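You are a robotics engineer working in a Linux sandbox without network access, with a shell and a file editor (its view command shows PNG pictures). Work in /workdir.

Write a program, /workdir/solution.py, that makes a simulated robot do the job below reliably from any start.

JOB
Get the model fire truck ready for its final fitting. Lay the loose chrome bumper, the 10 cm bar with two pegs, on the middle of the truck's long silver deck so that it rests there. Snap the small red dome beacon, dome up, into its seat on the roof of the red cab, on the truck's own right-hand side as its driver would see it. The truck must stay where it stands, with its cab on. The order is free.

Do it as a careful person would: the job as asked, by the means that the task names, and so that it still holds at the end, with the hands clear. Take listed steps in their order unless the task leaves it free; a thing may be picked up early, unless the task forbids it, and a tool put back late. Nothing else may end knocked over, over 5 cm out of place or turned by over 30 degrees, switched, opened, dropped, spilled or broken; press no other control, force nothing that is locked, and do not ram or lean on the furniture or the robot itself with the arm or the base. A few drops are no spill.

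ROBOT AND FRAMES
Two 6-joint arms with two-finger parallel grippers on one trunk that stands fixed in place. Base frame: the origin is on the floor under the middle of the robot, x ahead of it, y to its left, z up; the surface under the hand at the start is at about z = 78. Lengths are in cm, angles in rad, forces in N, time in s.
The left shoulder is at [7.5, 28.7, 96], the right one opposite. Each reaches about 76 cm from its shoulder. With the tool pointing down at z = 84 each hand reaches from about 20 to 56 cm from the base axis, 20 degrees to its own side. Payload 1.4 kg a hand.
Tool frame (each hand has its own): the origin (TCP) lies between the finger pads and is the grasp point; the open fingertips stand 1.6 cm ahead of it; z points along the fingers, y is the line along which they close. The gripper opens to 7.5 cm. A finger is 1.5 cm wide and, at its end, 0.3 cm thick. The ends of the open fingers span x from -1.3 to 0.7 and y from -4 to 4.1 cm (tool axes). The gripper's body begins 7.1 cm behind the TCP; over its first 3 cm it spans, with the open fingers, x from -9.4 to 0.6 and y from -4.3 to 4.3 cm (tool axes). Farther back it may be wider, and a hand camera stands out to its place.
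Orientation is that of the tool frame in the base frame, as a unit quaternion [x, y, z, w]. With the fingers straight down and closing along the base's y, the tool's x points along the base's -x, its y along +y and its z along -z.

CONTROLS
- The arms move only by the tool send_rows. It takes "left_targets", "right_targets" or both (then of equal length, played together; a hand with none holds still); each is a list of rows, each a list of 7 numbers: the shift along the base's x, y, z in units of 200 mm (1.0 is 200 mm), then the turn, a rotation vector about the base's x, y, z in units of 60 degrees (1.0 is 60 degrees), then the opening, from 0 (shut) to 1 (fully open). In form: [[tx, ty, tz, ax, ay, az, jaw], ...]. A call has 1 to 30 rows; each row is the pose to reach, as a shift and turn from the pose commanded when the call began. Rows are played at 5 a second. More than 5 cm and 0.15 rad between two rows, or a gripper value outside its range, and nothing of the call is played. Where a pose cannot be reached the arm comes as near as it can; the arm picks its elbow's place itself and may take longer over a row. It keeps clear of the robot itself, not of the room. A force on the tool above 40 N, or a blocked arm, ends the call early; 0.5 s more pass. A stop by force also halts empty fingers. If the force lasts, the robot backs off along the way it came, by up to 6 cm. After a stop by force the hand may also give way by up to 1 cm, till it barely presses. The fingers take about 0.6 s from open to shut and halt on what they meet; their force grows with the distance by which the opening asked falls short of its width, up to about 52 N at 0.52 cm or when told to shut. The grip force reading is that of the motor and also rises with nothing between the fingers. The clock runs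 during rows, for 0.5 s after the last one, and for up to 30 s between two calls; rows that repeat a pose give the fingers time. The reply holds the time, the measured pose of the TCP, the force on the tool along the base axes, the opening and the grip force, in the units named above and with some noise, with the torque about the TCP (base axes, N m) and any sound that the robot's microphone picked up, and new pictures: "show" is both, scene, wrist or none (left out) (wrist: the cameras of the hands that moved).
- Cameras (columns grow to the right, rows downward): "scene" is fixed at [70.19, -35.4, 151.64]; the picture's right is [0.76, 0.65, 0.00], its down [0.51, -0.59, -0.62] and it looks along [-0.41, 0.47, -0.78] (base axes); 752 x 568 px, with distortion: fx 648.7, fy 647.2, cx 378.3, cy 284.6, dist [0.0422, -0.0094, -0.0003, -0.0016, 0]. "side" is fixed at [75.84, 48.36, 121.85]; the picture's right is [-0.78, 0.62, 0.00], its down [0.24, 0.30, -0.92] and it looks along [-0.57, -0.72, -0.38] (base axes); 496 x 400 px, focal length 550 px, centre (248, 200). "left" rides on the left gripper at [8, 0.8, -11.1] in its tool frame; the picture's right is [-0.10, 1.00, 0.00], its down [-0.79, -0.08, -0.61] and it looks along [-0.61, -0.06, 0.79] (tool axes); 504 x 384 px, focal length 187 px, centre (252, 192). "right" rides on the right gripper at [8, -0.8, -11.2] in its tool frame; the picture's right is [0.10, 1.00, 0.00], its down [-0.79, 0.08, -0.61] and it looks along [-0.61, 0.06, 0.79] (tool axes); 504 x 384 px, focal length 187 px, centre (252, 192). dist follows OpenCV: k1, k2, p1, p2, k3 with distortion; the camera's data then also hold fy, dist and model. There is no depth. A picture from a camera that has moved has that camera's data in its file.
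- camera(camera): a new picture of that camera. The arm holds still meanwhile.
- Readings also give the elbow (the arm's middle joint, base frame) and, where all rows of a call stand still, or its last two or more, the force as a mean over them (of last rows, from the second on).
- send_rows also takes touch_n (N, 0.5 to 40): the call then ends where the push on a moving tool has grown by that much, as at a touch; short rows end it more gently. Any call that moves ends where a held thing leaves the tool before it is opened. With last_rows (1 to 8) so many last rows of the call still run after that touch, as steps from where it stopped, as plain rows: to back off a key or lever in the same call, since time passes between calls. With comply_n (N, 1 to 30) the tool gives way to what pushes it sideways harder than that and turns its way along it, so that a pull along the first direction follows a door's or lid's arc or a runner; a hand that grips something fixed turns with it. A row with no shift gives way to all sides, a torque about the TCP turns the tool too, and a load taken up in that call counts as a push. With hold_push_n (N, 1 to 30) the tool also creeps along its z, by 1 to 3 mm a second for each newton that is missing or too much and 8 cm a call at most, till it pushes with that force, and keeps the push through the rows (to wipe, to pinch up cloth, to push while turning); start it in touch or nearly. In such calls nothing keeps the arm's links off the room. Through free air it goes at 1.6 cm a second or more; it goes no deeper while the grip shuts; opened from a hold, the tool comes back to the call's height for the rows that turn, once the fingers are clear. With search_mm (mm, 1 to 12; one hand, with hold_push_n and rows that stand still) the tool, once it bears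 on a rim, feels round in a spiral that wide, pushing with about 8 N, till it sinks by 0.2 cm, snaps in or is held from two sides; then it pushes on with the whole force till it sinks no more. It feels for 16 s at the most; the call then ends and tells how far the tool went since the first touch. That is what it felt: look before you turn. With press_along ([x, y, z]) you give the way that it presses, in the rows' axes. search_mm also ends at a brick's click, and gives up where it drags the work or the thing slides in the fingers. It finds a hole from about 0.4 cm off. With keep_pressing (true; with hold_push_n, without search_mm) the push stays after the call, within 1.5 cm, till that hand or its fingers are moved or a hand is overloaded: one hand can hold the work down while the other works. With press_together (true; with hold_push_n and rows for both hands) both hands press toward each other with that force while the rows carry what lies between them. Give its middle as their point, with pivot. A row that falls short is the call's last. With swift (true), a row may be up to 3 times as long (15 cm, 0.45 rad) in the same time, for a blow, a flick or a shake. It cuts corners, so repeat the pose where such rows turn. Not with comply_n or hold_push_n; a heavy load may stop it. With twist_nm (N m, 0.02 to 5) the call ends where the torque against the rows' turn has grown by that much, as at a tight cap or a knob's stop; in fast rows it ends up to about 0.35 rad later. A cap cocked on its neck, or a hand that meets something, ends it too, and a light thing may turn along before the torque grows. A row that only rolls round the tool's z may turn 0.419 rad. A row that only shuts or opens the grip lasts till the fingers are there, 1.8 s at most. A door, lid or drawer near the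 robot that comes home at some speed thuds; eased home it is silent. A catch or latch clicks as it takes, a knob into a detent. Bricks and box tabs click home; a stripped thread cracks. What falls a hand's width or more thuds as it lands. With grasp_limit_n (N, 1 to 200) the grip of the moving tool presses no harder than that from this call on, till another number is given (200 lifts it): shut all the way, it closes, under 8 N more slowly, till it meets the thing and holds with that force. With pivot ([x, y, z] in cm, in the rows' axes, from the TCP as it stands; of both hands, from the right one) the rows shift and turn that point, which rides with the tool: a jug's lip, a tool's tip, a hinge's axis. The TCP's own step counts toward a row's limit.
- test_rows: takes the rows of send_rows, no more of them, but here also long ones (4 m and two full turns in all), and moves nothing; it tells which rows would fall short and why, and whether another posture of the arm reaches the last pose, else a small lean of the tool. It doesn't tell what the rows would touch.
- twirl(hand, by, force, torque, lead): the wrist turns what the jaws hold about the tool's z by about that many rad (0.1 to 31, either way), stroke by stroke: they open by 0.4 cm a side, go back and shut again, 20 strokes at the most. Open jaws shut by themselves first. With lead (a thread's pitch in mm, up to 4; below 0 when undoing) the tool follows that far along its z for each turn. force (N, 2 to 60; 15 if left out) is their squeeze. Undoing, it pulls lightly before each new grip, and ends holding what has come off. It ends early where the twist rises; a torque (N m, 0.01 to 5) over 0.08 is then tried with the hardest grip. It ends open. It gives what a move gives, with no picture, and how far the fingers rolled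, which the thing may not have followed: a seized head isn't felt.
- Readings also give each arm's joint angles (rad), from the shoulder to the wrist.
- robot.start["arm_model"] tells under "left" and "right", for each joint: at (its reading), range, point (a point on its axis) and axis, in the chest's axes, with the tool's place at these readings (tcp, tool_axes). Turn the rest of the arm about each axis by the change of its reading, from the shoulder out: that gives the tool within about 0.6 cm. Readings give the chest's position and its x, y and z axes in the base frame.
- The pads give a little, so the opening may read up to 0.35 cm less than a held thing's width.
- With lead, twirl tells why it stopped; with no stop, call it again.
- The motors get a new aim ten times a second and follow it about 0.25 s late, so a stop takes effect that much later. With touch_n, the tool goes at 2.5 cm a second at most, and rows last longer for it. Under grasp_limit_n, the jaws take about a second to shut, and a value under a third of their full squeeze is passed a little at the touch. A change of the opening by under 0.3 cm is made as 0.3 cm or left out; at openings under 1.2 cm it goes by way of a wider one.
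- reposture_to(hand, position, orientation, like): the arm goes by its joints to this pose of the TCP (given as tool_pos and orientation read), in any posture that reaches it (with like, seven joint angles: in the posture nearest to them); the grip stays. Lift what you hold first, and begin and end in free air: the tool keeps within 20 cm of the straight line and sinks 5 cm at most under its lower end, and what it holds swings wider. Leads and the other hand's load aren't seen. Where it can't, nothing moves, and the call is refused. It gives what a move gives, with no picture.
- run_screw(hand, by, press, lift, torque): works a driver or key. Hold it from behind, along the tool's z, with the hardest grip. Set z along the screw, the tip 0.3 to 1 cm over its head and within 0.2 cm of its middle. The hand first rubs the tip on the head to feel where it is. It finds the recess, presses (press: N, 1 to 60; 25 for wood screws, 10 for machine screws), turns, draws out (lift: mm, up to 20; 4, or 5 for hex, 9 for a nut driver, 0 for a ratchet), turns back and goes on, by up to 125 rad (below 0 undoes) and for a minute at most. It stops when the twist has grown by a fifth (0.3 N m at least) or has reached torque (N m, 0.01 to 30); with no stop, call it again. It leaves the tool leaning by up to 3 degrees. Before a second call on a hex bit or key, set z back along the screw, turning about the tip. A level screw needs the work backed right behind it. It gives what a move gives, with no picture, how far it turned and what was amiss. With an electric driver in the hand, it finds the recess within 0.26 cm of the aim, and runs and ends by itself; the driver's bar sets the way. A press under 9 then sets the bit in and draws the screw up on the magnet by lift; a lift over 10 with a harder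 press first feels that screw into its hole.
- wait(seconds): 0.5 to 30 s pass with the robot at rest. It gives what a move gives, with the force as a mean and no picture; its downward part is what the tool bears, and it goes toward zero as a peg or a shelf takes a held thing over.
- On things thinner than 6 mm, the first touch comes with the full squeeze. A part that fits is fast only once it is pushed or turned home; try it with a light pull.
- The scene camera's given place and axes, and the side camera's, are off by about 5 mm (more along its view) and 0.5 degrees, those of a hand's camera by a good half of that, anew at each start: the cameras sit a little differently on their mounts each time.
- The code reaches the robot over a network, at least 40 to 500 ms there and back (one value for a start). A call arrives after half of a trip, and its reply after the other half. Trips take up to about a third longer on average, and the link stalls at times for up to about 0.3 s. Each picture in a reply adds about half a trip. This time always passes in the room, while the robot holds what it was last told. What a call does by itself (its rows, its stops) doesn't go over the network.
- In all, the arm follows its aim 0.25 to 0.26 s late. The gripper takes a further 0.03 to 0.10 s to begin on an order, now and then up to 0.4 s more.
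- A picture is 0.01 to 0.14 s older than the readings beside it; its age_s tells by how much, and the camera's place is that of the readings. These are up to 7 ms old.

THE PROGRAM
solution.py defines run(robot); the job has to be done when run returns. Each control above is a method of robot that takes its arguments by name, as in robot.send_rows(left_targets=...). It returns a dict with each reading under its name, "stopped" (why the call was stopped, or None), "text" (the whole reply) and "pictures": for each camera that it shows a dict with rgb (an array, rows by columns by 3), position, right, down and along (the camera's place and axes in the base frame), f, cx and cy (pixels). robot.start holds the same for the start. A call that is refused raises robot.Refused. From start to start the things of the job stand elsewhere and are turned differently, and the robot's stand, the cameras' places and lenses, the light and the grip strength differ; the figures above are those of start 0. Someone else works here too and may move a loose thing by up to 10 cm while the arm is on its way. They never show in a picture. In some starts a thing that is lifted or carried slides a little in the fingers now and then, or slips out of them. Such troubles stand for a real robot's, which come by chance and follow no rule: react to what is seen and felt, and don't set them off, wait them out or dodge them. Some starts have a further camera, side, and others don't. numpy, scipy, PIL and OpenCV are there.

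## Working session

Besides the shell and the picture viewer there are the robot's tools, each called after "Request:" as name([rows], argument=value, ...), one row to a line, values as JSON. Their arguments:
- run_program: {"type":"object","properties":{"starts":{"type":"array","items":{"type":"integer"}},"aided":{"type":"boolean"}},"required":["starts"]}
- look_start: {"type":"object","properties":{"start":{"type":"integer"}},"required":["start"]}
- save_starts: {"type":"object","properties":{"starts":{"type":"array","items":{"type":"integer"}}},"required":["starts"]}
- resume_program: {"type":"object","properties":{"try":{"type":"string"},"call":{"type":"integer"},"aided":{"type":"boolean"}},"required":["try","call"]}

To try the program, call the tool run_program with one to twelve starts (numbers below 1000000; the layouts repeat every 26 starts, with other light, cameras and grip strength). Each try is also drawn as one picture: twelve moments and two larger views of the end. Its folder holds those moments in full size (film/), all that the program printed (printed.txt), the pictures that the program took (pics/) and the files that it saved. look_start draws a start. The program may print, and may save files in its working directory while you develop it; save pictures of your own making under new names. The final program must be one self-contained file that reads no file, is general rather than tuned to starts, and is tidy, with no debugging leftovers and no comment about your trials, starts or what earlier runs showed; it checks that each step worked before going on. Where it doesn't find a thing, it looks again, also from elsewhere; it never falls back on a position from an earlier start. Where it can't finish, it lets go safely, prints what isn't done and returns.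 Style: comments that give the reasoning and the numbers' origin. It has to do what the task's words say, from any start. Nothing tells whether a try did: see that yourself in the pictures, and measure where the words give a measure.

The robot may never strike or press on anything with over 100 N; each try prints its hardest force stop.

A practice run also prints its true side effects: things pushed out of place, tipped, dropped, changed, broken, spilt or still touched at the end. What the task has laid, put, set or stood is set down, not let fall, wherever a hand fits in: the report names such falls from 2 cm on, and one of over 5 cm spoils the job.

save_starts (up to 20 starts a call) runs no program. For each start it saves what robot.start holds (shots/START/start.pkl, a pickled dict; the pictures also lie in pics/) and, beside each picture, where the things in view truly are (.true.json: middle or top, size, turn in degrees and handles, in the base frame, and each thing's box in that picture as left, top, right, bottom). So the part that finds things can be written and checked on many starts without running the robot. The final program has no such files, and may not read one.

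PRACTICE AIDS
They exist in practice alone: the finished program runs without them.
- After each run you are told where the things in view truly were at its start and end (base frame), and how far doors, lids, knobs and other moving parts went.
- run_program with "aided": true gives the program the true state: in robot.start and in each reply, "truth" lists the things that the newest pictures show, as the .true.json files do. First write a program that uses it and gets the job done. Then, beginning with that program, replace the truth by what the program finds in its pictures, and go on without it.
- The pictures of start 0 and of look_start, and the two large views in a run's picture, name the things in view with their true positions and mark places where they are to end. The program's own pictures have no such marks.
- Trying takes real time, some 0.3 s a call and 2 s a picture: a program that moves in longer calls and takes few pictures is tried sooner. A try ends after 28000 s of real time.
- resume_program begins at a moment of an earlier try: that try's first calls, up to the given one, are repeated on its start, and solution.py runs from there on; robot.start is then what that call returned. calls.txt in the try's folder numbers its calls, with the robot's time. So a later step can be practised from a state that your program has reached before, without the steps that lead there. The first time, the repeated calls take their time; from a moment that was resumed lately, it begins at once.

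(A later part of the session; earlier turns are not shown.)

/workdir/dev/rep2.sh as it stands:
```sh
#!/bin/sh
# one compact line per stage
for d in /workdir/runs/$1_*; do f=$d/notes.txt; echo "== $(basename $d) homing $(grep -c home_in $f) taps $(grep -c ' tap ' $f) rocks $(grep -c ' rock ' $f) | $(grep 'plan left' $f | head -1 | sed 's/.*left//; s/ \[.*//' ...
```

Request:
run_program(starts=[179,225,184,185,186,187,188,189,190,191,192,193], aided=true)

```text
start 179: the program ran to its end; ended at 210 s after 110 calls; force stops 0; side effects: none; picture: runs/098_start179/film.png
truly, at the start (base frame, cm): chrome bumper middle [57.4, -19.8, 79.2], turned 20.0 degrees; truck deck top [45.2, -3.8, 83.8], turned -90.0 degrees; truck cab middle [45.0, 14.8, 83.8], turned -90.0 degrees; front left wheel middle [40.8, 12.5, 80.1], turned to -0.0 degrees (shut 0.0, open 360.0); boom rest middle [45.0, 7.3, 85.1], turned -90.0 degrees; front right wheel middle [49.2, 12.5, 80.1], turned to -0.0 degrees (shut 0.0, open 360.0); model fire truck middle [44.9, -2.9, 82.1], turned -90.0 degrees; roof beacon middle [57.0, 12.0, 78.6], turned -90.0 degrees; rear left wheel middle [41.5, -15.4, 80.1], turned to -0.0 degrees (shut 0.0, open 360.0); rear right wheel middle [48.4, -15.4, 80.1], turned to -0.0 degrees (shut 0.0, open 360.0); wax tin middle [65.5, -43.0, 78.7], turned -90.0 degrees
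truly, at the end (base frame, cm): chrome bumper middle [45.2, -4.1, 85.0], turned 179.0 degrees; truck deck top [45.2, -4.0, 83.8], turned -90.0 degrees; truck cab middle [44.8, 14.7, 83.8], turned -88.0 degrees; rear left wheel middle [41.6, -15.6, 80.1], turned to 5.7 degrees (shut 0.0, open 360.0); roof beacon middle [47.4, 15.1, 87.7], turned -65.0 degrees; front left wheel middle [40.8, 12.3, 80.1], turned to 5.6 degrees (shut 0.0, open 360.0); rear right wheel middle [48.5, -15.6, 80.1], turned to 5.6 degrees (shut 0.0, open 360.0); boom rest middle [45.0, 7.1, 85.1], turned -90.0 degrees; front right wheel middle [49.2, 12.3, 80.1], turned to 5.5 degrees (shut 0.0, open 360.0)
truly, parts that move: front left wheel turns from 0 (shut) to 360 (open) degrees: -0 at the start, -0 to 5.6 on the way, 5.6 at the end; front right wheel turns from 0 (shut) to 360 (open) degrees: -0 at the start, -0 to 5.5 on the way, 5.5 at the end; rear left wheel turns from 0 (shut) to 360 (open) degrees: -0 at the start, -0 to 5.7 on the way, 5.7 at the end; rear right wheel turns from 0 (shut) to 360 (open) degrees: -0 at the start, -0 to 5.6 on the way, 5.6 at the end; boom turns from 0 (shut) to 45 (open) degrees: 0 at the start, 0 to 0 on the way, 0 at the end
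   #68 heard: snap

start 225: the program ran to its end; ended at 182 s after 105 calls; force stops 0; side effects: none; picture: runs/098_start225/film.png
truly, at the start (base frame, cm): chrome bumper middle [62.8, -12.3, 79.2], turned 173.0 degrees; truck deck top [50.2, -3.8, 83.8], turned -90.0 degrees; truck cab middle [50.0, 14.8, 83.8], turned -90.0 degrees; front left wheel middle [45.8, 12.5, 80.1], turned to -0.0 degrees (shut 0.0, open 360.0); boom rest middle [50.0, 7.4, 85.1], turned -90.0 degrees; model fire truck middle [49.9, -2.9, 82.1], turned -90.0 degrees; roof beacon middle [62.0, 12.0, 78.6], turned -90.0 degrees; rear left wheel middle [46.5, -15.4, 80.1], turned to -0.0 degrees (shut 0.0, open 360.0)
truly, at the end (base frame, cm): chrome bumper middle [50.8, -3.2, 85.0], turned -179.0 degrees; truck deck top [50.2, -3.2, 83.8], turned -90.0 degrees; truck cab middle [49.9, 15.5, 83.8], turned -88.0 degrees; roof beacon middle [52.5, 15.9, 87.7], turned -65.0 degrees; front left wheel middle [45.8, 13.1, 80.1], turned to -16.9 degrees (shut 0.0, open 360.0); rear left wheel middle [46.6, -14.8, 80.1], turned to -16.9 degrees (shut 0.0, open 360.0); boom rest middle [50.0, 8.0, 85.1], turned -90.0 degrees
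truly, parts that move: front left wheel turns from 0 (shut) to 360 (open) degrees: -0 at the start, -16.9 to -0 on the way, -16.9 at the end; rear left wheel turns from 0 (shut) to 360 (open) degrees: -0 at the start, -16.9 to -0 on the way, -16.9 at the end; front right wheel turns from 0 (shut) to 360 (open) degrees: -5.8 at the start, -5.8 to -5.7 on the way, -5.8 at the end; rear right wheel turns from 0 (shut) to 360 (open) degrees: -5.9 at the start, -5.9 to -5.9 on the way, -5.9 at the end
   #63 heard: snap

start 184: the program ran to its end; ended at 165 s after 85 calls; force stops 0; side effects: none; picture: runs/098_start184/film.png
truly, at the start (base frame, cm): chrome bumper middle [52.1, -7.6, 79.4], turned 147.0 degrees; truck deck top [40.2, -8.8, 83.8], turned -90.0 degrees; truck cab middle [40.0, 9.8, 83.8], turned -90.0 degrees; boom rest middle [40.0, 2.4, 85.1], turned -90.0 degrees; front left wheel middle [35.8, 7.5, 80.1], turned to -0.0 degrees (shut 0.0, open 360.0); front right wheel middle [44.2, 7.5, 80.1], turned to -0.0 degrees (shut 0.0, open 360.0); model fire truck middle [39.9, -7.9, 82.1], turned -90.0 degrees; roof beacon middle [52.0, 7.0, 78.6], turned -90.0 degrees; rear left wheel middle [36.5, -20.4, 80.1], turned to -0.0 degrees (shut 0.0, open 360.0); rear right wheel middle [43.4, -20.4, 80.1], turned to -0.0 degrees (shut 0.0, open 360.0); wax tin middle [60.5, -48.0, 78.7], turned -90.0 degrees; dusting brush middle [55.7, -68.4, 78.5], turned -89.0 degrees
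truly, at the end (base frame, cm): chrome bumper middle [40.8, -9.2, 85.0], turned -178.0 degrees; truck deck top [40.2, -9.0, 83.8], turned -90.0 degrees; truck cab middle [40.0, 9.6, 83.8], turned -89.0 degrees; rear left wheel middle [36.6, -20.6, 80.1], turned to 5.6 degrees (shut 0.0, open 360.0); rear right wheel middle [43.5, -20.6, 80.1], turned to 5.6 degrees (shut 0.0, open 360.0); roof beacon middle [42.6, 10.0, 87.7], turned -67.0 degrees; front left wheel middle [35.8, 7.3, 80.1], turned to 5.6 degrees (shut 0.0, open 360.0); front right wheel middle [44.2, 7.3, 80.1], turned to 5.6 degrees (shut 0.0, open 360.0); model fire truck middle [39.9, -8.1, 82.1], turned -90.0 degrees; boom rest middle [40.0, 2.1, 85.1], turned -90.0 degrees; clothes peg leg middle [57.0, 59.0, 79.0], turned to -0.0 degrees (shut 0.0, open 14.0)
truly, parts that move: front left wheel turns from 0 (shut) to 360 (open) degrees: -0 at the start, -0 to 5.6 on the way, 5.6 at the end; front right wheel turns from 0 (shut) to 360 (open) degrees: -0 at the start, -0 to 5.6 on the way, 5.6 at the end; rear left wheel turns from 0 (shut) to 360 (open) degrees: -0 at the start, -0 to 5.6 on the way, 5.6 at the end; rear right wheel turns from 0 (shut) to 360 (open) degrees: -0 at the start, -0 to 5.6 on the way, 5.6 at the end; clothes peg leg turns from 0 (shut) to 14 (open) degrees: -0 at the start, -0 to -0 on the way, -0 at the end
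   #46 heard: snap

start 185: the program ran to its end; ended at 329 s after 218 calls; force stops 0; side effects: none; picture: runs/098_start185/film.png
truly, at the start (base frame, cm): chrome bumper middle [51.8, -5.8, 79.4], turned -123.0 degrees; truck deck top [40.2, -8.8, 83.8], turned -90.0 degrees; truck cab middle [40.0, 9.8, 83.8], turned -90.0 degrees; front left wheel middle [35.8, 7.5, 80.1], turned to -0.0 degrees (shut 0.0, open 360.0); boom rest middle [40.0, 2.4, 85.1], turned -90.0 degrees; front right wheel middle [44.2, 7.5, 80.1], turned to -0.0 degrees (shut 0.0, open 360.0); model fire truck middle [39.9, -7.9, 82.1], turned -90.0 degrees; roof beacon middle [52.0, 7.0, 78.6], turned -90.0 degrees; rear left wheel middle [36.5, -20.4, 80.1], turned to -0.0 degrees (shut 0.0, open 360.0); rear right wheel middle [43.4, -20.4, 80.1], turned to -0.0 degrees (shut 0.0, open 360.0); wax tin middle [60.5, -48.0, 78.7], turned -90.0 degrees; dusting brush middle [55.7, -68.4, 78.5], turned -89.0 degrees
truly, at the end (base frame, cm): chrome bumper middle [40.3, -8.8, 85.0], turned -179.0 degrees; truck deck top [40.2, -9.0, 83.8], turned -90.0 degrees; truck cab middle [39.8, 9.7, 83.8], turned -89.0 degrees; rear left wheel middle [36.6, -20.6, 80.1], turned to 5.6 degrees (shut 0.0, open 360.0); rear right wheel middle [43.5, -20.6, 80.1], turned to 5.4 degrees (shut 0.0, open 360.0); roof beacon middle [42.4, 10.1, 87.7], turned -67.0 degrees; model fire truck middle [39.9, -8.1, 82.1], turned -90.0 degrees; front right wheel middle [44.2, 7.3, 80.1], turned to 5.6 degrees (shut 0.0, open 360.0); boom rest middle [40.0, 2.2, 85.1], turned -90.0 degrees; wax tin middle [60.5, -48.0, 78.7], turned -90.0 degrees
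truly, parts that move: front left wheel turns from 0 (shut) to 360 (open) degrees: -0 at the start, -0 to 5.7 on the way, 5.6 at the end; front right wheel turns from 0 (shut) to 360 (open) degrees: -0 at the start, -0 to 5.7 on the way, 5.6 at the end; rear left wheel turns from 0 (shut) to 360 (open) degrees: -0 at the start, -0 to 5.7 on the way, 5.6 at the end; rear right wheel turns from 0 (shut) to 360 (open) degrees: -0 at the start, -0 to 5.6 on the way, 5.4 at the end; clothes peg leg turns from 0 (shut) to 14 (open) degrees: -0 at the start, -0 to -0 on the way, -0 at the end
   #182 heard: snap

start 186: the program ran to its end; ended at 256 s after 131 calls; force stops 0; side effects: none; picture: runs/098_start186/film.png
truly, at the start (base frame, cm): chrome bumper middle [55.8, -24.8, 79.2], turned 24.0 degrees; truck deck top [45.2, -8.8, 83.8], turned -90.0 degrees; truck cab middle [45.0, 9.8, 83.8], turned -90.0 degrees; front left wheel middle [40.8, 7.5, 80.1], turned to -0.0 degrees (shut 0.0, open 360.0); boom rest middle [45.0, 2.3, 85.1], turned -90.0 degrees; front right wheel middle [49.2, 7.5, 80.1], turned to -0.0 degrees (shut 0.0, open 360.0); model fire truck middle [44.9, -7.9, 82.1], turned -90.0 degrees; roof beacon middle [57.0, 7.0, 78.6], turned -90.0 degrees; rear left wheel middle [41.5, -20.4, 80.1], turned to -0.0 degrees (shut 0.0, open 360.0); rear right wheel middle [48.4, -20.4, 80.1], turned to -0.0 degrees (shut 0.0, open 360.0); wax tin middle [65.5, -48.0, 78.7], turned -90.0 degrees
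truly, at the end (base frame, cm): chrome bumper middle [45.2, -8.9, 85.0], turned 1.0 degrees; truck deck top [45.2, -9.0, 83.8], turned -90.0 degrees; truck cab middle [44.9, 9.5, 83.8], turned -89.0 degrees; rear left wheel middle [41.5, -20.6, 80.1], turned to 5.6 degrees (shut 0.0, open 360.0); roof beacon middle [47.5, 9.9, 87.7], turned -64.0 degrees; rear right wheel middle [48.4, -20.6, 80.1], turned to 5.6 degrees (shut 0.0, open 360.0); boom rest middle [45.0, 2.1, 85.1], turned -90.0 degrees; front right wheel middle [49.2, 7.3, 80.1], turned to 5.6 degrees (shut 0.0, open 360.0)
truly, parts that move: front left wheel turns from 0 (shut) to 360 (open) degrees: -0 at the start, -0 to 5.6 on the way, 5.6 at the end; front right wheel turns from 0 (shut) to 360 (open) degrees: -0 at the start, -0 to 5.6 on the way, 5.6 at the end; rear left wheel turns from 0 (shut) to 360 (open) degrees: -0 at the start, -0 to 5.6 on the way, 5.6 at the end; rear right wheel turns from 0 (shut) to 360 (open) degrees: -0 at the start, -0 to 5.6 on the way, 5.6 at the end
   #68 heard: snap
Setback: the bumper has been moved
Setback: the bumper has been moved

start 187: the program ran to its end; ended at 398 s after 354 calls; force stops 0; side effects: none; picture: runs/098_start187/film.png
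truly, at the start (base frame, cm): chrome bumper middle [51.8, -8.2, 79.4], turned 76.0 degrees; truck deck top [40.2, -3.8, 83.8], turned -90.0 degrees; truck cab middle [40.0, 14.8, 83.8], turned -90.0 degrees; boom rest middle [40.0, 7.4, 85.1], turned -90.0 degrees; front left wheel middle [35.8, 12.5, 80.1], turned to -0.0 degrees (shut 0.0, open 360.0); front right wheel middle [44.2, 12.5, 80.1], turned to -0.0 degrees (shut 0.0, open 360.0); model fire truck middle [39.9, -2.9, 82.1], turned -90.0 degrees; roof beacon middle [52.0, 12.0, 78.6], turned -90.0 degrees; rear left wheel middle [36.5, -15.4, 80.1], turned to -0.0 degrees (shut 0.0, open 360.0); rear right wheel middle [43.4, -15.4, 80.1], turned to -0.0 degrees (shut 0.0, open 360.0); wax tin middle [60.5, -43.0, 78.7], turned -90.0 degrees; dusting brush middle [55.7, -63.4, 78.5], turned -89.0 degrees; cement brush middle [59.5, -61.1, 78.3], turned -92.0 degrees; wide paint brush middle [63.0, -61.2, 78.4], turned -86.0 degrees
truly, at the end (base frame, cm): chrome bumper middle [40.5, -4.1, 85.0], turned 179.0 degrees; truck deck top [40.2, -4.3, 83.8], turned -90.0 degrees; truck cab middle [39.8, 14.4, 83.8], turned -88.0 degrees; rear left wheel middle [36.6, -15.9, 80.1], turned to 13.8 degrees (shut 0.0, open 360.0); roof beacon middle [42.4, 14.8, 87.7], turned -73.0 degrees; rear right wheel middle [43.5, -15.9, 80.1], turned to 13.7 degrees (shut 0.0, open 360.0); front left wheel middle [35.8, 12.0, 80.1], turned to 13.8 degrees (shut 0.0, open 360.0); boom rest middle [40.0, 6.8, 85.1], turned -90.0 degrees; front right wheel middle [44.2, 12.0, 80.1], turned to 13.7 degrees (shut 0.0, open 360.0); wax tin middle [60.5, -43.0, 78.7], turned -90.0 degrees; model fire truck middle [39.9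, -3.4, 82.1], turned -90.0 degrees
truly, parts that move: front left wheel turns from 0 (shut) to 360 (open) degrees: -0 at the start, -0 to 13.8 on the way, 13.8 at the end; front right wheel turns from 0 (shut) to 360 (open) degrees: -0 at the start, -0 to 13.7 on the way, 13.7 at the end; rear left wheel turns from 0 (shut) to 360 (open) degrees: -0 at the start, -0 to 13.8 on the way, 13.8 at the end; rear right wheel turns from 0 (shut) to 360 (open) degrees: -0 at the start, -0 to 13.7 on the way, 13.7 at the end
   #311 heard: snap

start 188: the program ran to its end; ended at 210 s after 120 calls; force stops 0; side effects: none; picture: runs/098_start188/film.png
truly, at the start (base frame, cm): chrome bumper middle [58.6, -26.5, 79.3], turned -3.0 degrees; truck deck top [45.2, -8.8, 83.8], turned -90.0 degrees; truck cab middle [45.0, 9.8, 83.8], turned -90.0 degrees; front left wheel middle [40.8, 7.5, 80.1], turned to -0.0 degrees (shut 0.0, open 360.0); boom rest middle [45.0, 2.4, 85.1], turned -90.0 degrees; model fire truck middle [44.9, -7.9, 82.1], turned -90.0 degrees; front right wheel middle [49.2, 7.5, 80.1], turned to -0.0 degrees (shut 0.0, open 360.0); rear left wheel middle [41.5, -20.4, 80.1], turned to -0.0 degrees (shut 0.0, open 360.0); roof beacon middle [57.0, 7.0, 78.6], turned -90.0 degrees; rear right wheel middle [48.4, -20.4, 80.1], turned to -0.0 degrees (shut 0.0, open 360.0); wax tin middle [65.5, -48.0, 78.7], turned -90.0 degrees
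truly, at the end (base frame, cm): chrome bumper middle [45.1, -9.3, 85.0], turned -180.0 degrees; truck deck top [45.2, -9.0, 83.8], turned -90.0 degrees; truck cab middle [44.9, 9.7, 83.8], turned -88.0 degrees; rear left wheel middle [41.6, -20.6, 80.1], turned to 5.6 degrees (shut 0.0, open 360.0); rear right wheel middle [48.5, -20.6, 80.1], turned to 5.6 degrees (shut 0.0, open 360.0); roof beacon middle [47.4, 10.1, 87.7], turned -65.0 degrees; front left wheel middle [40.8, 7.3, 80.1], turned to 5.6 degrees (shut 0.0, open 360.0); boom rest middle [45.0, 2.2, 85.1], turned -90.0 degrees; front right wheel middle [49.2, 7.3, 80.1], turned to 5.6 degrees (shut 0.0, open 360.0); model fire truck middle [44.9, -8.1, 82.1], turned -90.0 degrees
truly, parts that move: front left wheel turns from 0 (shut) to 360 (open) degrees: -0 at the start, -0 to 7.6 on the way, 5.6 at the end; front right wheel turns from 0 (shut) to 360 (open) degrees: -0 at the start, -0 to 7.6 on the way, 5.6 at the end; rear left wheel turns from 0 (shut) to 360 (open) degrees: -0 at the start, -0 to 5.6 on the way, 5.6 at the end; rear right wheel turns from 0 (shut) to 360 (open) degrees: -0 at the start, -0 to 7.6 on the way, 5.6 at the end
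   #79 heard: snap

start 189: the program ran to its end; ended at 436 s after 186 calls; force stops 0; side effects: chrome bumper was let fall 3 cm into its place; picture: runs/098_start189/film.png
truly, at the start (base frame, cm): chrome bumper middle [56.9, 0.3, 79.4], turned -93.0 degrees; truck deck top [45.2, -3.8, 83.8], turned -90.0 degrees; truck cab middle [45.0, 14.8, 83.8], turned -90.0 degrees; front left wheel middle [40.8, 12.5, 80.1], turned to -0.0 degrees (shut 0.0, open 360.0); boom rest middle [45.0, 7.4, 85.1], turned -90.0 degrees; front right wheel middle [49.2, 12.5, 80.1], turned to -0.0 degrees (shut 0.0, open 360.0); model fire truck middle [44.9, -2.9, 82.1], turned -90.0 degrees; roof beacon middle [57.0, 12.0, 78.6], turned -90.0 degrees; rear left wheel middle [41.5, -15.4, 80.1], turned to -0.0 degrees (shut 0.0, open 360.0); rear right wheel middle [48.4, -15.4, 80.1], turned to -0.0 degrees (shut 0.0, open 360.0); wax tin middle [65.5, -43.0, 78.7], turned -90.0 degrees; dusting brush middle [60.7, -63.4, 78.5], turned -89.0 degrees
truly, at the end (base frame, cm): chrome bumper middle [54.8, 1.2, 79.9], turned -11.0 degrees; truck deck top [45.2, -3.6, 83.8], turned -90.0 degrees; truck cab middle [44.9, 15.1, 83.8], turned -89.0 degrees; roof beacon middle [47.5, 15.6, 87.7], turned -67.0 degrees; rear left wheel middle [41.6, -15.2, 80.1], turned to -5.6 degrees (shut 0.0, open 360.0); rear right wheel middle [48.5, -15.2, 80.1], turned to -5.6 degrees (shut 0.0, open 360.0); boom rest middle [45.0, 7.6, 85.1], turned -90.0 degrees; front right wheel middle [49.2, 12.7, 80.1], turned to -5.6 degrees (shut 0.0, open 360.0)
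truly, parts that move: front left wheel turns from 0 (shut) to 360 (open) degrees: -0 at the start, -5.5 to -0 on the way, -5.5 at the end; front right wheel turns from 0 (shut) to 360 (open) degrees: -0 at the start, -5.6 to -0 on the way, -5.6 at the end; rear left wheel turns from 0 (shut) to 360 (open) degrees: -0 at the start, -5.6 to -0 on the way, -5.6 at the end; rear right wheel turns from 0 (shut) to 360 (open) degrees: -0 at the start, -5.7 to -0 on the way, -5.6 at the end; magnifier head turns from -15 (shut) to 60 (open) degrees: -0 at the start, -0 to -0 on the way, -0 at the end
   #108 heard: snap
   #142 stopped in row 9 (right hand): the held thing left the tool; the commanded pose is now the measured one
Setback: the right arm was stopped: stopped in row 9 (right hand): the held thing left the tool; the commanded pose is now the measured one
Setback: the bumper is not to be seen
Setback: the bumper is not to be seen
Setback: the bumper is not to be seen
Setback: the bumper is not to be seen
Setback: the bumper is not to be seen
Not done: the bumper is not in the deck's middle

start 190: the program ran to its end; ended at 213 s after 113 calls; force stops 0; side effects: none; picture: runs/098_start190/film.png
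truly, at the start (base frame, cm): chrome bumper middle [57.3, -5.2, 79.2], turned -8.0 degrees; truck deck top [45.2, -8.8, 83.8], turned -90.0 degrees; truck cab middle [45.0, 9.8, 83.8], turned -90.0 degrees; front left wheel middle [40.8, 7.5, 80.1], turned to -0.0 degrees (shut 0.0, open 360.0); boom rest middle [45.0, 2.4, 85.1], turned -90.0 degrees; front right wheel middle [49.2, 7.5, 80.1], turned to -0.0 degrees (shut 0.0, open 360.0); model fire truck middle [44.9, -7.9, 82.1], turned -90.0 degrees; rear left wheel middle [41.5, -20.4, 80.1], turned to -0.0 degrees (shut 0.0, open 360.0); roof beacon middle [57.0, 7.0, 78.6], turned -90.0 degrees; rear right wheel middle [48.4, -20.4, 80.1], turned to -0.0 degrees (shut 0.0, open 360.0); wax tin middle [65.5, -48.0, 78.7], turned -90.0 degrees
truly, at the end (base frame, cm): chrome bumper middle [45.5, -8.9, 85.0], turned 0.0 degrees; truck deck top [45.2, -9.0, 83.8], turned -90.0 degrees; truck cab middle [44.8, 9.6, 83.8], turned -89.0 degrees; rear left wheel middle [41.6, -20.6, 80.1], turned to 5.6 degrees (shut 0.0, open 360.0); rear right wheel middle [48.5, -20.6, 80.1], turned to 5.6 degrees (shut 0.0, open 360.0); roof beacon middle [47.4, 10.1, 87.7], turned -71.0 degrees; front left wheel middle [40.8, 7.3, 80.1], turned to 5.6 degrees (shut 0.0, open 360.0); model fire truck middle [44.9, -8.1, 82.1], turned -90.0 degrees; boom rest middle [45.0, 2.1, 85.1], turned -90.0 degrees; front right wheel middle [49.2, 7.3, 80.1], turned to 5.6 degrees (shut 0.0, open 360.0)
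truly, parts that move: front left wheel turns from 0 (shut) to 360 (open) degrees: -0 at the start, -0 to 5.6 on the way, 5.6 at the end; front right wheel turns from 0 (shut) to 360 (open) degrees: -0 at the start, -0 to 5.6 on the way, 5.6 at the end; rear left wheel turns from 0 (shut) to 360 (open) degrees: -0 at the start, -0 to 5.6 on the way, 5.6 at the end; rear right wheel turns from 0 (shut) to 360 (open) degrees: -0 at the start, -0 to 5.6 on the way, 5.6 at the end; magnifier head turns from -15 (shut) to 60 (open) degrees: -0 at the start, -0 to -0 on the way, -0 at the end
   #75 heard: snap

start 191: the program ran to its end; ended at 351 s after 190 calls; force stops 0; side effects: none; picture: runs/098_start191/film.png
truly, at the start (base frame, cm): chrome bumper middle [52.1, -12.0, 79.4], turned 139.0 degrees; truck deck top [40.2, -3.8, 83.8], turned -90.0 degrees; truck cab middle [40.0, 14.8, 83.8], turned -90.0 degrees; boom rest middle [40.0, 7.3, 85.1], turned -90.0 degrees; front left wheel middle [35.8, 12.5, 80.1], turned to -0.0 degrees (shut 0.0, open 360.0); model fire truck middle [39.9, -2.9, 82.1], turned -90.0 degrees; roof beacon middle [52.0, 12.0, 78.6], turned -90.0 degrees; rear left wheel middle [36.5, -15.4, 80.1], turned to -0.0 degrees (shut 0.0, open 360.0); wax tin middle [60.5, -43.0, 78.7], turned -90.0 degrees; dusting brush middle [55.7, -63.4, 78.5], turned -89.0 degrees; cement brush middle [59.5, -61.1, 78.3], turned -92.0 degrees; wide paint brush middle [63.0, -61.2, 78.4], turned -86.0 degrees
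truly, at the end (base frame, cm): chrome bumper middle [40.2, -3.9, 85.0], turned -178.0 degrees; truck deck top [40.2, -4.0, 83.8], turned -90.0 degrees; truck cab middle [40.0, 14.7, 83.8], turned -89.0 degrees; roof beacon middle [42.6, 15.1, 87.7], turned -68.0 degrees; rear left wheel middle [36.6, -15.6, 80.1], turned to 5.6 degrees (shut 0.0, open 360.0); front left wheel middle [35.8, 12.3, 80.1], turned to 5.6 degrees (shut 0.0, open 360.0); boom rest middle [40.0, 7.1, 85.1], turned -90.0 degrees; wax tin middle [60.5, -43.0, 78.7], turned -90.0 degrees
truly, parts that move: front left wheel turns from 0 (shut) to 360 (open) degrees: -0 at the start, -0 to 5.7 on the way, 5.6 at the end; rear left wheel turns from 0 (shut) to 360 (open) degrees: -0 at the start, -0 to 5.6 on the way, 5.6 at the end; front right wheel turns from 0 (shut) to 360 (open) degrees: 4.8 at the start, 4.8 to 5.5 on the way, 5.5 at the end; rear right wheel turns from 0 (shut) to 360 (open) degrees: 5.6 at the start, 5.6 to 5.6 on the way, 5.6 at the end
   #147 heard: snap

start 192: the program ran to its end; ended at 421 s after 175 calls; force stops 0; side effects: none; picture: runs/098_start192/film.png
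truly, at the start (base frame, cm): chrome bumper middle [57.3, -10.0, 79.3], turned 146.0 degrees; truck deck top [45.2, -8.8, 83.8], turned -90.0 degrees; truck cab middle [45.0, 9.8, 83.8], turned -90.0 degrees; rear left wheel middle [41.5, -20.4, 80.1], turned to -0.0 degrees (shut 0.0, open 360.0); model fire truck middle [44.9, -7.9, 82.1], turned -90.0 degrees; boom rest middle [45.0, 2.3, 85.1], turned -90.0 degrees; rear right wheel middle [48.4, -20.4, 80.1], turned to -0.0 degrees (shut 0.0, open 360.0); front left wheel middle [40.8, 7.5, 80.1], turned to -0.0 degrees (shut 0.0, open 360.0); front right wheel middle [49.2, 7.5, 80.1], turned to -0.0 degrees (shut 0.0, open 360.0); roof beacon middle [57.0, 7.0, 78.6], turned -90.0 degrees
truly, at the end (base frame, cm): chrome bumper middle [45.3, -9.1, 85.0], turned -179.0 degrees; truck deck top [45.2, -9.0, 83.8], turned -90.0 degrees; truck cab middle [45.0, 9.6, 83.8], turned -90.0 degrees; rear left wheel middle [41.5, -20.6, 80.1], turned to 5.6 degrees (shut 0.0, open 360.0); rear right wheel middle [48.4, -20.6, 80.1], turned to 5.6 degrees (shut 0.0, open 360.0); model fire truck middle [44.9, -8.1, 82.1], turned -90.0 degrees
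truly, parts that move: rear left wheel turns from 0 (shut) to 360 (open) degrees: -0 at the start, -0 to 5.6 on the way, 5.6 at the end; rear right wheel turns from 0 (shut) to 360 (open) degrees: -0 at the start, -0 to 5.7 on the way, 5.6 at the end; front left wheel turns from 0 (shut) to 360 (open) degrees: -0 at the start, -0 to 5.6 on the way, 5.6 at the end; front right wheel turns from 0 (shut) to 360 (open) degrees: -0 at the start, -0 to 5.7 on the way, 5.6 at the end
Setback: the beacon is not in the fingers
Setback: the beacon is not where it was
Setback: the beacon is not where it was
Setback: the beacon is not where it was
Setback: the beacon is not where it was
Setback: the beacon is not where it was
Not done: the beacon is not in its seat

start 193: the program ran to its end; ended at 453 s after 405 calls; force stops 0; side effects: none; picture: runs/098_start193/film.png
truly, at the start (base frame, cm): chrome bumper middle [51.5, -19.3, 79.2], turned -30.0 degrees; truck deck top [40.2, -3.8, 83.8], turned -90.0 degrees; truck cab middle [40.0, 14.8, 83.8], turned -90.0 degrees; boom rest middle [40.0, 7.3, 85.1], turned -90.0 degrees; front left wheel middle [35.8, 12.5, 80.1], turned to -0.0 degrees (shut 0.0, open 360.0); front right wheel middle [44.2, 12.5, 80.1], turned to -0.0 degrees (shut 0.0, open 360.0); model fire truck middle [39.9, -2.9, 82.1], turned -90.0 degrees; roof beacon middle [52.0, 12.0, 78.6], turned -90.0 degrees; rear left wheel middle [36.5, -15.4, 80.1], turned to -0.0 degrees (shut 0.0, open 360.0); rear right wheel middle [43.4, -15.4, 80.1], turned to -0.0 degrees (shut 0.0, open 360.0); wax tin middle [60.5, -43.0, 78.7], turned -90.0 degrees; dusting brush middle [55.7, -63.4, 78.5], turned -89.0 degrees; cement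 brush middle [59.5, -61.1, 78.3], turned -92.0 degrees
truly, at the end (base frame, cm): chrome bumper middle [40.7, -3.9, 85.0], turned 1.0 degrees; truck deck top [40.2, -4.0, 83.8], turned -90.0 degrees; truck cab middle [39.8, 14.7, 83.8], turned -89.0 degrees; roof beacon middle [42.4, 15.1, 87.7], turned -74.0 degrees; rear left wheel middle [36.6, -15.6, 80.1], turned to 5.6 degrees (shut 0.0, open 360.0); rear right wheel middle [43.5, -15.6, 80.1], turned to 5.6 degrees (shut 0.0, open 360.0); boom rest middle [40.0, 7.1, 85.1], turned -90.0 degrees; front right wheel middle [44.2, 12.3, 80.1], turned to 5.6 degrees (shut 0.0, open 360.0); wax tin middle [60.5, -43.0, 78.7], turned -90.0 degrees; model fire truck middle [39.9, -3.1, 82.1], turned -90.0 degrees
truly, parts that move: front left wheel turns from 0 (shut) to 360 (open) degrees: -0 at the start, -0 to 5.5 on the way, 5.5 at the end; front right wheel turns from 0 (shut) to 360 (open) degrees: -0 at the start, -0 to 5.6 on the way, 5.6 at the end; rear left wheel turns from 0 (shut) to 360 (open) degrees: -0 at the start, -0 to 5.6 on the way, 5.6 at the end; rear right wheel turns from 0 (shut) to 360 (open) degrees: -0 at the start, -0 to 5.6 on the way, 5.6 at the end
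   #365 heard: snap
```

```bash
cd /workdir/dev; ./rep2.sh 098; echo; tail -42 ../runs/098_start189/notes.txt | cut -c1-220 | head -32; echo; grep -v home_in ../runs/098_start192/notes.txt | cut -c1-230 | head -50; cat sh.py
```

```text
== 098_start179 homing 23 taps 2 rocks 0 |  (24.12 -55 27) t4 w0.6  |  right (44.20 (-90 (-0.15 0 0) 2.80 0) 0 8 4)  w 1.41 t2 y20  | bu[  0.4 -18.8  85. ] t0 y179
== 098_start184 homing 13 taps 1 rocks 0 |  (18.12 -55 21) t3 w0.61  |  right (42.98 (-90 (-0.15 0 0) 2.80 0) 0 16 0)  w 1.41 t2 y148  | bu[  0.8 -18.8  85. ] t0 y-178
== 098_start185 homing 76 taps 2 rocks 1 |  (18.12 -55 21) t1 w0.59  |  right (44.21 (180 (2.00 0 0) 3.90 8) 0 12 0)  w 2.59 t3 y-120  | bu[  0.5 -18.5  85. ] t0 y-179
== 098_start186 homing 23 taps 1 rocks 0 |  (27.12 -55 30) t0 w0.6  |  right (48.21 (0 (2.00 0 0) 3.90 8) 0 16 0)  w 2.58 t0 y25  | bu[  0.3 -18.4  85. ] t0 y1
#84 TROUBLE lay_bumper the bumper has been moved be[ 2.6 0.4 87.7] t0 y-64> bu[ 10.9 -34.3 79.2] t0 y24 
#92 TROUBLE lay_bumper the bumper has been moved be[ 2.6 0.4 87.7] t0 y-64> bu[ 10.9 -34.3 79.2] t0 y24 
== 098_start187 homing 30 taps 35 rocks 0 |  (15.12 -55 18) t5 w0.61  |  right (28.44 (-90 (-0.15 0 0) 2.80 0) 0 4 0)  w 1.39 t5 y76  | bu[  0.7 -18.5  85. ] t0 y179
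== 098_start188 homing 24 taps 2 rocks 0 |  (27.12 -55 30) t1 w0.6  |  right (34.54 (-90 (-0.15 0 0) 2.80 0) 0 0 4)  w 1.4 t4 y-3  | bu[  0.2 -19.   85. ] t0 y-180
== 098_start189 homing 41 taps 1 rocks 0 |  (27.12 -55 30) t2 w0.61  |  right (93.62 (180 (2.00 0 0) 3.90 8) -10 40 0)  w 2.58 t3 y-96  | 
#142 TROUBLE lay_bumper the right arm was stopped: stopped in row 9 (right hand): the held thing left the tool; the commanded pose is now the measured one be[ 2.6 0.5 87.7] t0 y-67> bu[ 9.9 
#154 TROUBLE lay_bumper the bumper is not to be seen be[ 2.6 0.5 87.7] t0 y-67> bu[ 9.9 -13.9 79.9] t90 y-11 
#162 TROUBLE lay_bumper the bumper is not to be seen be[ 2.6 0.5 87.7] t0 y-67> bu[ 9.9 -13.9 79.9] t90 y-11 
#170 TROUBLE lay_bumper the bumper is not to be seen be[ 2.6 0.5 87.7] t0 y-67> bu[ 9.9 -13.9 79.9] t90 y-11 
#178 TROUBLE lay_bumper the bumper is not to be seen be[ 2.6 0.5 87.7] t0 y-67> bu[ 9.9 -13.9 79.9] t90 y-11 
#186 TROUBLE lay_bumper the bumper is not to be seen be[ 2.6 0.5 87.7] t0 y-67> bu[ 9.9 -13.9 79.9] t90 y-11 
== 098_start190 homing 27 taps 1 rocks 0 |  (25.81 -50 27) t1 w0.59  |  right (55.16 (90 (-0.15 0 0) 2.80 0) 0 28 0)  w 1.39 t0 y-8  | bu[  0.7 -18.5  85. ] t0 y0
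== 098_start191 homing 51 taps 3 rocks 0 |  (9.12 -55 12) t2 w0.6  |  right (36.47 (-90 (-0.15 0 0) 2.80 0) 0 12 0)  w 1.4 t2 y138  | bu[  0.2 -18.6  85. ] t0 y-178
== 098_start192 homing 21 taps 0 rocks 0 |  (47.24 -55 33) t99 w0.0  |  right (48.66 (-90 (-0.15 0 0) 2.80 0) 0 24 0)  w 1.4 t3 y147  | bu[  0.3 -18.7  85. ] t0 y-179
#58 TROUBLE seat_beacon the beacon is not in the fingers be[11.9 -3.9 78.5] t99 y63> bu[ 12.3 -19.6 79.3] t5 y146 
#74 TROUBLE seat_beacon the beacon is not where it was be[12. -3.9 78.5] t104 y66> bu[ 12.3 -19.6 79.3] t5 y146 
#93 TROUBLE seat_beacon the beacon is not where it was be[12. -3.9 78.5] t104 y66> bu[ 12.3 -19.6 79.3] t5 y146 
#109 TROUBLE seat_beacon the beacon is not where it was be[12. -3.9 78.5] t104 y66> bu[ 12.3 -19.6 79.3] t5 y146 
#123 TROUBLE seat_beacon the beacon is not where it was be[12. -3.9 78.5] t104 y66> bu[ 12.3 -19.6 79.3] t5 y146 
#137 TROUBLE seat_beacon the beacon is not where it was be[12. -3.9 78.5] t104 y66> bu[ 12.3 -19.6 79.3] t5 y146 
== 098_start193 homing 26 taps 44 rocks 0 |  (10.74 -50 12) t4 w0.6  |  right (27.01 (90 (-0.15 0 0) 2.80 0) 0 0 0)  w 1.41 t0 y-30  | bu[  0.9 -18.6  85. ] t0 y1
== 098_start225 homing 20 taps 1 rocks 0 |  (66.29 -55 33) t1 w0.6  |  right (96.74 (90 (-0.15 0 0) 2.80 0) 0 -20 12)  w 1.38 t1 y170  | bu[  0.9 -18.7  85. ] t0 y-179

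#136   home_in [-0.38 -0.15 -0.  ] 
#138   track bumper ([ 12.46 -13.85  77.94] -1.60) bu[ 12.1 -14.8  79.4] t2 y-93
#138   home_in [ 0.22  0.04 -0.  ] 
#139 closed bumper 2.58 [-1.18  0.    3.31] bu[ 12.3 -14.8  79.4] t3 y-96
#141 lifted bumper 2.58 bu[ 12.  -14.9  79.9] t3 y-97
#142 TROUBLE lay_bumper the right arm was stopped: stopped in row 9 (right hand): the held thing left the tool; the commanded pose is now the measured one <l dp[-0.04  0.18  0.18] dR[-1.  -0.1  3.8] be[ 2.6  0.5 87.7] t0
#147 sight bumper 0.23 [39.14 -6.77 78.  ] None bu[  9.9 -13.9  79.9] t90 y-11
#149 lookout <l dp[-0.28  0.04  0.31] dR[-1.3  0.   3.6] be[ 2.6  0.5 87.7] t0 y-67> 
#150 sight bumper 0.16 [ -3.41 -10.28  83.8 ] None bu[  9.9 -13.9  79.9] t90 y-11
#152 lookout <r dp[-1.1   0.1   0.24] dR[-2.9  2.1 -0.2] be[ 2.6  0.5 87.7] t0 y-67> 
#153 sight bumper 0.24 [ -3.53 -10.66  83.8 ] None bu[  9.9 -13.9  79.9] t90 y-11
#154 sight bumper 0.23 [  2.17 -18.5   83.8 ] None bu[  9.9 -13.9  79.9] t90 y-11
#154 TROUBLE lay_bumper the bumper is not to be seen <l dp[-0.28  0.04  0.31] dR[-1.3  0.   3.6] be[ 2.6  0.5 87.7] t0 y-67> bu[  9.9 -13.9  79.9] t90 y-11 
#156 lookout <l dp[-0.13  0.06  0.21] dR[-1.1 -0.1  3.7] be[ 2.6  0.5 87.7] t0 y-67> 
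#157 sight bumper 0.17 [ -3.4  -10.28  83.8 ] None bu[  9.9 -13.9  79.9] t90 y-11
#159 lookout <r dp[-1.19  0.14  0.22] dR[-3.1  2.2 -0.3] be[ 2.6  0.5 87.7] t0 y-67> 
#160 sight bumper 0.24 [ -3.54 -10.66  83.8 ] None bu[  9.9 -13.9  79.9] t90 y-11
#161 sight bumper 0.23 [  2.17 -18.5   83.8 ] None bu[  9.9 -13.9  79.9] t90 y-11
#162 sight bumper 0.24 [39.14 -6.77 78.  ] None bu[  9.9 -13.9  79.9] t90 y-11
#162 TROUBLE lay_bumper the bumper is not to be seen <l dp[-0.13  0.06  0.21] dR[-1.1 -0.1  3.7] be[ 2.6  0.5 87.7] t0 y-67> bu[  9.9 -13.9  79.9] t90 y-11 
#164 lookout <r dp[-1.12  0.12  0.22] dR[-3.   2.1 -0.3] be[ 2.6  0.5 87.7] t0 y-67> 
#165 sight bumper 0.25 [ -3.54 -10.66  83.8 ] None bu[  9.9 -13.9  79.9] t90 y-11
#166 sight bumper 0.23 [  2.17 -18.5   83.8 ] None bu[  9.9 -13.9  79.9] t90 y-11
#167 sight bumper 0.23 [39.14 -6.77 78.  ] None bu[  9.9 -13.9  79.9] t90 y-11
#169 lookout <l dp[-0.12  0.03  0.39] dR[-0.9  0.   3.7] be[ 2.6  0.5 87.7] t0 y-67> 
#170 sight bumper 0.18 [ -3.47 -10.47  83.8 ] None bu[  9.9 -13.9  79.9] t90 y-11
#170 TROUBLE lay_bumper the bumper is not to be seen <l dp[-0.12  0.03  0.39] dR[-0.9  0.   3.7] be[ 2.6  0.5 87.7] t0 y-67> bu[  9.9 -13.9  79.9] t90 y-11 
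#171 sight bumper 0.24 [  2.17 -18.5   83.8 ] None bu[  9.9 -13.9  79.9] t90 y-11
#172 sight bumper 0.19 [ -3.44 -14.26  83.8 ] None bu[  9.9 -13.9  79.9] t90 y-11
#174 lookout <l dp[-0.34  0.06  0.3 ] dR[-1.4  0.1  3.7] be[ 2.6  0.5 87.7] t0 y-67> 
#175 sight bumper 0.16 [ -3.4  -10.28  83.8 ] None bu[  9.9 -13.9  79.9] t90 y-11
#177 lookout <r dp[-1.1   0.1   0.25] dR[-3.1  2.1 -0.3] be[ 2.6  0.5 87.7] t0 y-67> 

#3 truck [45.05  9.97  0.  ] 0.20 
#4 sight beacon 0.28 [12.2 -2.9 78.8] 
#6 lookout <r dp[0.71 0.03 0.  ] dR[ 1.6 -0.1  2.2] be[12.  -2.8 78.6] t0 y-90> 
#9 touch <r dp[0.71 0.03 0.  ] dR[ 1.6 -0.1  2.2] be[12.  -2.6 78.6] t0 y-90> 0.90 -0.00 
#11 lookout <l dp[-1.53  0.44  0.32] dR[-2.5  1.4  2.9] be[12.  -2.6 78.6] t0 y-90> 
#11 sight beacon 0.09 [12.4 -2.7 78.8] 
#11 plan left (47.24 -55 33) [12.2 -2.9 78.8] 
#13 sight beacon 0.29 [12.  -2.3 78.8] 
#13 hover <l dp[-1.53  0.44  0.32] dR[-2.5  1.4  2.9] be[12.  -2.6 78.6] t0 y-90> 
#17 touch <l dp[-1.53  0.44  0.32] dR[-2.5  1.4  2.9] be[12.  -2.6 78.6] t0 y-90> 0.90 0.25 
#20 touch <l dp[-1.53  0.44  0.07] dR[-2.5  1.4  2.9] be[12.  -2.6 78.6] t0 y-90> 0.90 0.08 
#55   rehearsed [ 0.05 -0.05 -0.02] <l dp[-1.53  0.44  0.04] dR[-2.5  1.4  2.9] be[12.  -2.6 78.6] t0 y-90> 
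#56 before close <l dp[-1.53  0.44  0.04] dR[-2.5  1.4  2.9] be[12.  -2.6 78.6] t0 y-90> [0.45 0.   1.6 ] 15 [0.03 0.05 0.07] 
#58 closed <l dp[-1.53  0.44  0.04] dR[-2.5  1.4  2.9] be[11.9 -3.9 78.5] t99 y63> 0.0 [ 0.03 -0.03  0.04] 
#58 TROUBLE seat_beacon the beacon is not in the fingers <l dp[-1.53  0.44  0.04] dR[-2.5  1.4  2.9] be[11.9 -3.9 78.5] t99 y63> bu[ 12.3 -19.6  79.3] t5 y146 
#65 sight beacon 0.24 [12.7 -3.4 78.8] 
#67 lookout <r dp[0.78 0.26 0.03] dR[ 1.7 -0.2  2.2] be[12.  -3.9 78.5] t104 y66> 
#70 touch <r dp[0.78 0.26 0.03] dR[ 1.7 -0.2  2.2] be[12.  -3.9 78.5] t104 y66> 0.90 -0.00 
#72 lookout <l dp[-1.45  0.52  0.41] dR[-2.4  1.3  3. ] be[12.  -3.9 78.5] t104 y66> 
#72 sight beacon 0 None 
#72 plan left (56.67 -55 36) [12.7 -3.4 78.8] 
#74 sight beacon 0 None 
#74 hover <l dp[-1.45  0.52  0.41] dR[-2.4  1.3  3. ] be[12.  -3.9 78.5] t104 y66> 
#74 TROUBLE seat_beacon the beacon is not where it was <l dp[-1.45  0.52  0.41] dR[-2.4  1.3  3. ] be[12.  -3.9 78.5] t104 y66> bu[ 12.3 -19.6  79.3] t5 y146 
#80 lookout <l dp[-0.88  0.47  0.29] dR[-1.6  0.8  2.9] be[12.  -3.9 78.5] t104 y66> 
#81 sight beacon 0.08 [17.6 15.7 78.8] 
#83 lookout <r dp[0.76 0.21 0.01] dR[ 1.7 -0.2  2.2] be[12.  -3.9 78.5] t104 y66> 
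#84 sight beacon 0.21 [11.9 -4.5 78.8] 
#86 lookout <r dp[0.78 0.21 0.01] dR[ 1.8 -0.3  2.1] be[12.  -3.9 78.5] t104 y66> 
#89 touch <r dp[0.78 0.21 0.01] dR[ 1.8 -0.3  2.1] be[12.  -3.9 78.5] t104 y66> 0.90 -0.01 
#91 lookout <l dp[-1.19  0.35  0.33] dR[-2.   1.2  2.9] be[12.  -3.9 78.5] t104 y66> 
#91 sight beacon 0 None 
#91 plan left (58.54 -65 33) [11.9 -4.5 78.8] 
#93 sight beacon 0 None 
#93 hover <l dp[-1.19  0.35  0.33] dR[-2.   1.2  2.9] be[12.  -3.9 78.5] t104 y66> 
#93 TROUBLE seat_beacon the beacon is not where it was <l dp[-1.19  0.35  0.33] dR[-2.   1.2  2.9] be[12.  -3.9 78.5] t104 y66> bu[ 12.3 -19.6  79.3] t5 y146 
#99 lookout <r dp[0.78 0.24 0.03] dR[ 1.7 -0.2  2.2] be[12.  -3.9 78.5] t104 y66> 
#100 sight beacon 0.15 [11.9 -4.5 78.8] 
#102 lookout <r dp[0.8  0.21 0.03] dR[ 1.8 -0.2  2.2] be[12.  -3.9 78.5] t104 y66> 
#105 touch <r dp[0.8  0.21 0.03] dR[ 1.8 -0.2  2.2] be[12.  -3.9 78.5] t104 y66> 0.90 0.03 
#107 lookout <l dp[-0.82  0.42  0.28] dR[-1.5  0.8  2.9] be[12.  -3.9 78.5] t104 y66> 
#107 sight beacon 0 None 
#107 plan left (54.91 -65 33) [11.9 -4.5 78.8] 
#109 sight beacon 0 None 
#109 hover <l dp[-0.82  0.42  0.28] dR[-1.5  0.8  2.9] be[12.  -3.9 78.5] t104 y66> 
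#109 TROUBLE seat_beacon the beacon is not where it was <l dp[-0.82  0.42  0.28] dR[-1.5  0.8  2.9] be[12.  -3.9 78.5] t104 y66> bu[ 12.3 -19.6  79.3] t5 y146 
#114 sight beacon 0.26 [12.5 -4.2 78.8] 
#116 lookout <r dp[0.81 0.2  0.03] dR[ 1.7 -0.2  2.2] be[12.  -3.9 78.5] t104 y66> 
#119 touch <r dp[0.81 0.2  0.03] dR[ 1.7 -0.2  2.2] be[12.  -3.9 78.5] t104 y66> 0.90 0.00 
#121 lookout <l dp[-1.3   0.38  0.36] dR[-2.1  1.3  2.9] be[12.  -3.9 78.5] t104 y66> 
# usage: sh.py run n[:crop] ...   crop: f(ull) z(oom at tips) m(edium)
import sys,pickle,cv2,numpy as np,glob
run=glob.glob('/workdir/runs/'+sys.argv[1]+'*')[0]; L=pickle.load(open(run+'/log.pkl','rb')); ims=[]
for a in sys.argv[2:]:
    n,k=(a.split(':')+['f'])[:2]; p=list(L[int(n)-1][1]['pictures'].values())[0]; im=cv2.imdecode(p['rgb'],1)
    if k=='z': im=im[140:200,215:295]
    if k=='m': im=im[95:230,165:345]
    im=cv2.resize(im,(400,300),interpolation=cv2.INTER_CUBIC if k!='f' else cv2.INTER_AREA); ims.append(cv2.putText(im,n,(3,15),0,.5,(255,255,0)))
while len(ims)%3 and len(ims)>3: ims.append(ims[0]*0)
cv2.imwrite('/workdir/dev/m.png',np.vstack([np.hstack(ims[i:i+3]) for i in range(0,len(ims),3)])[...,::-1])
```

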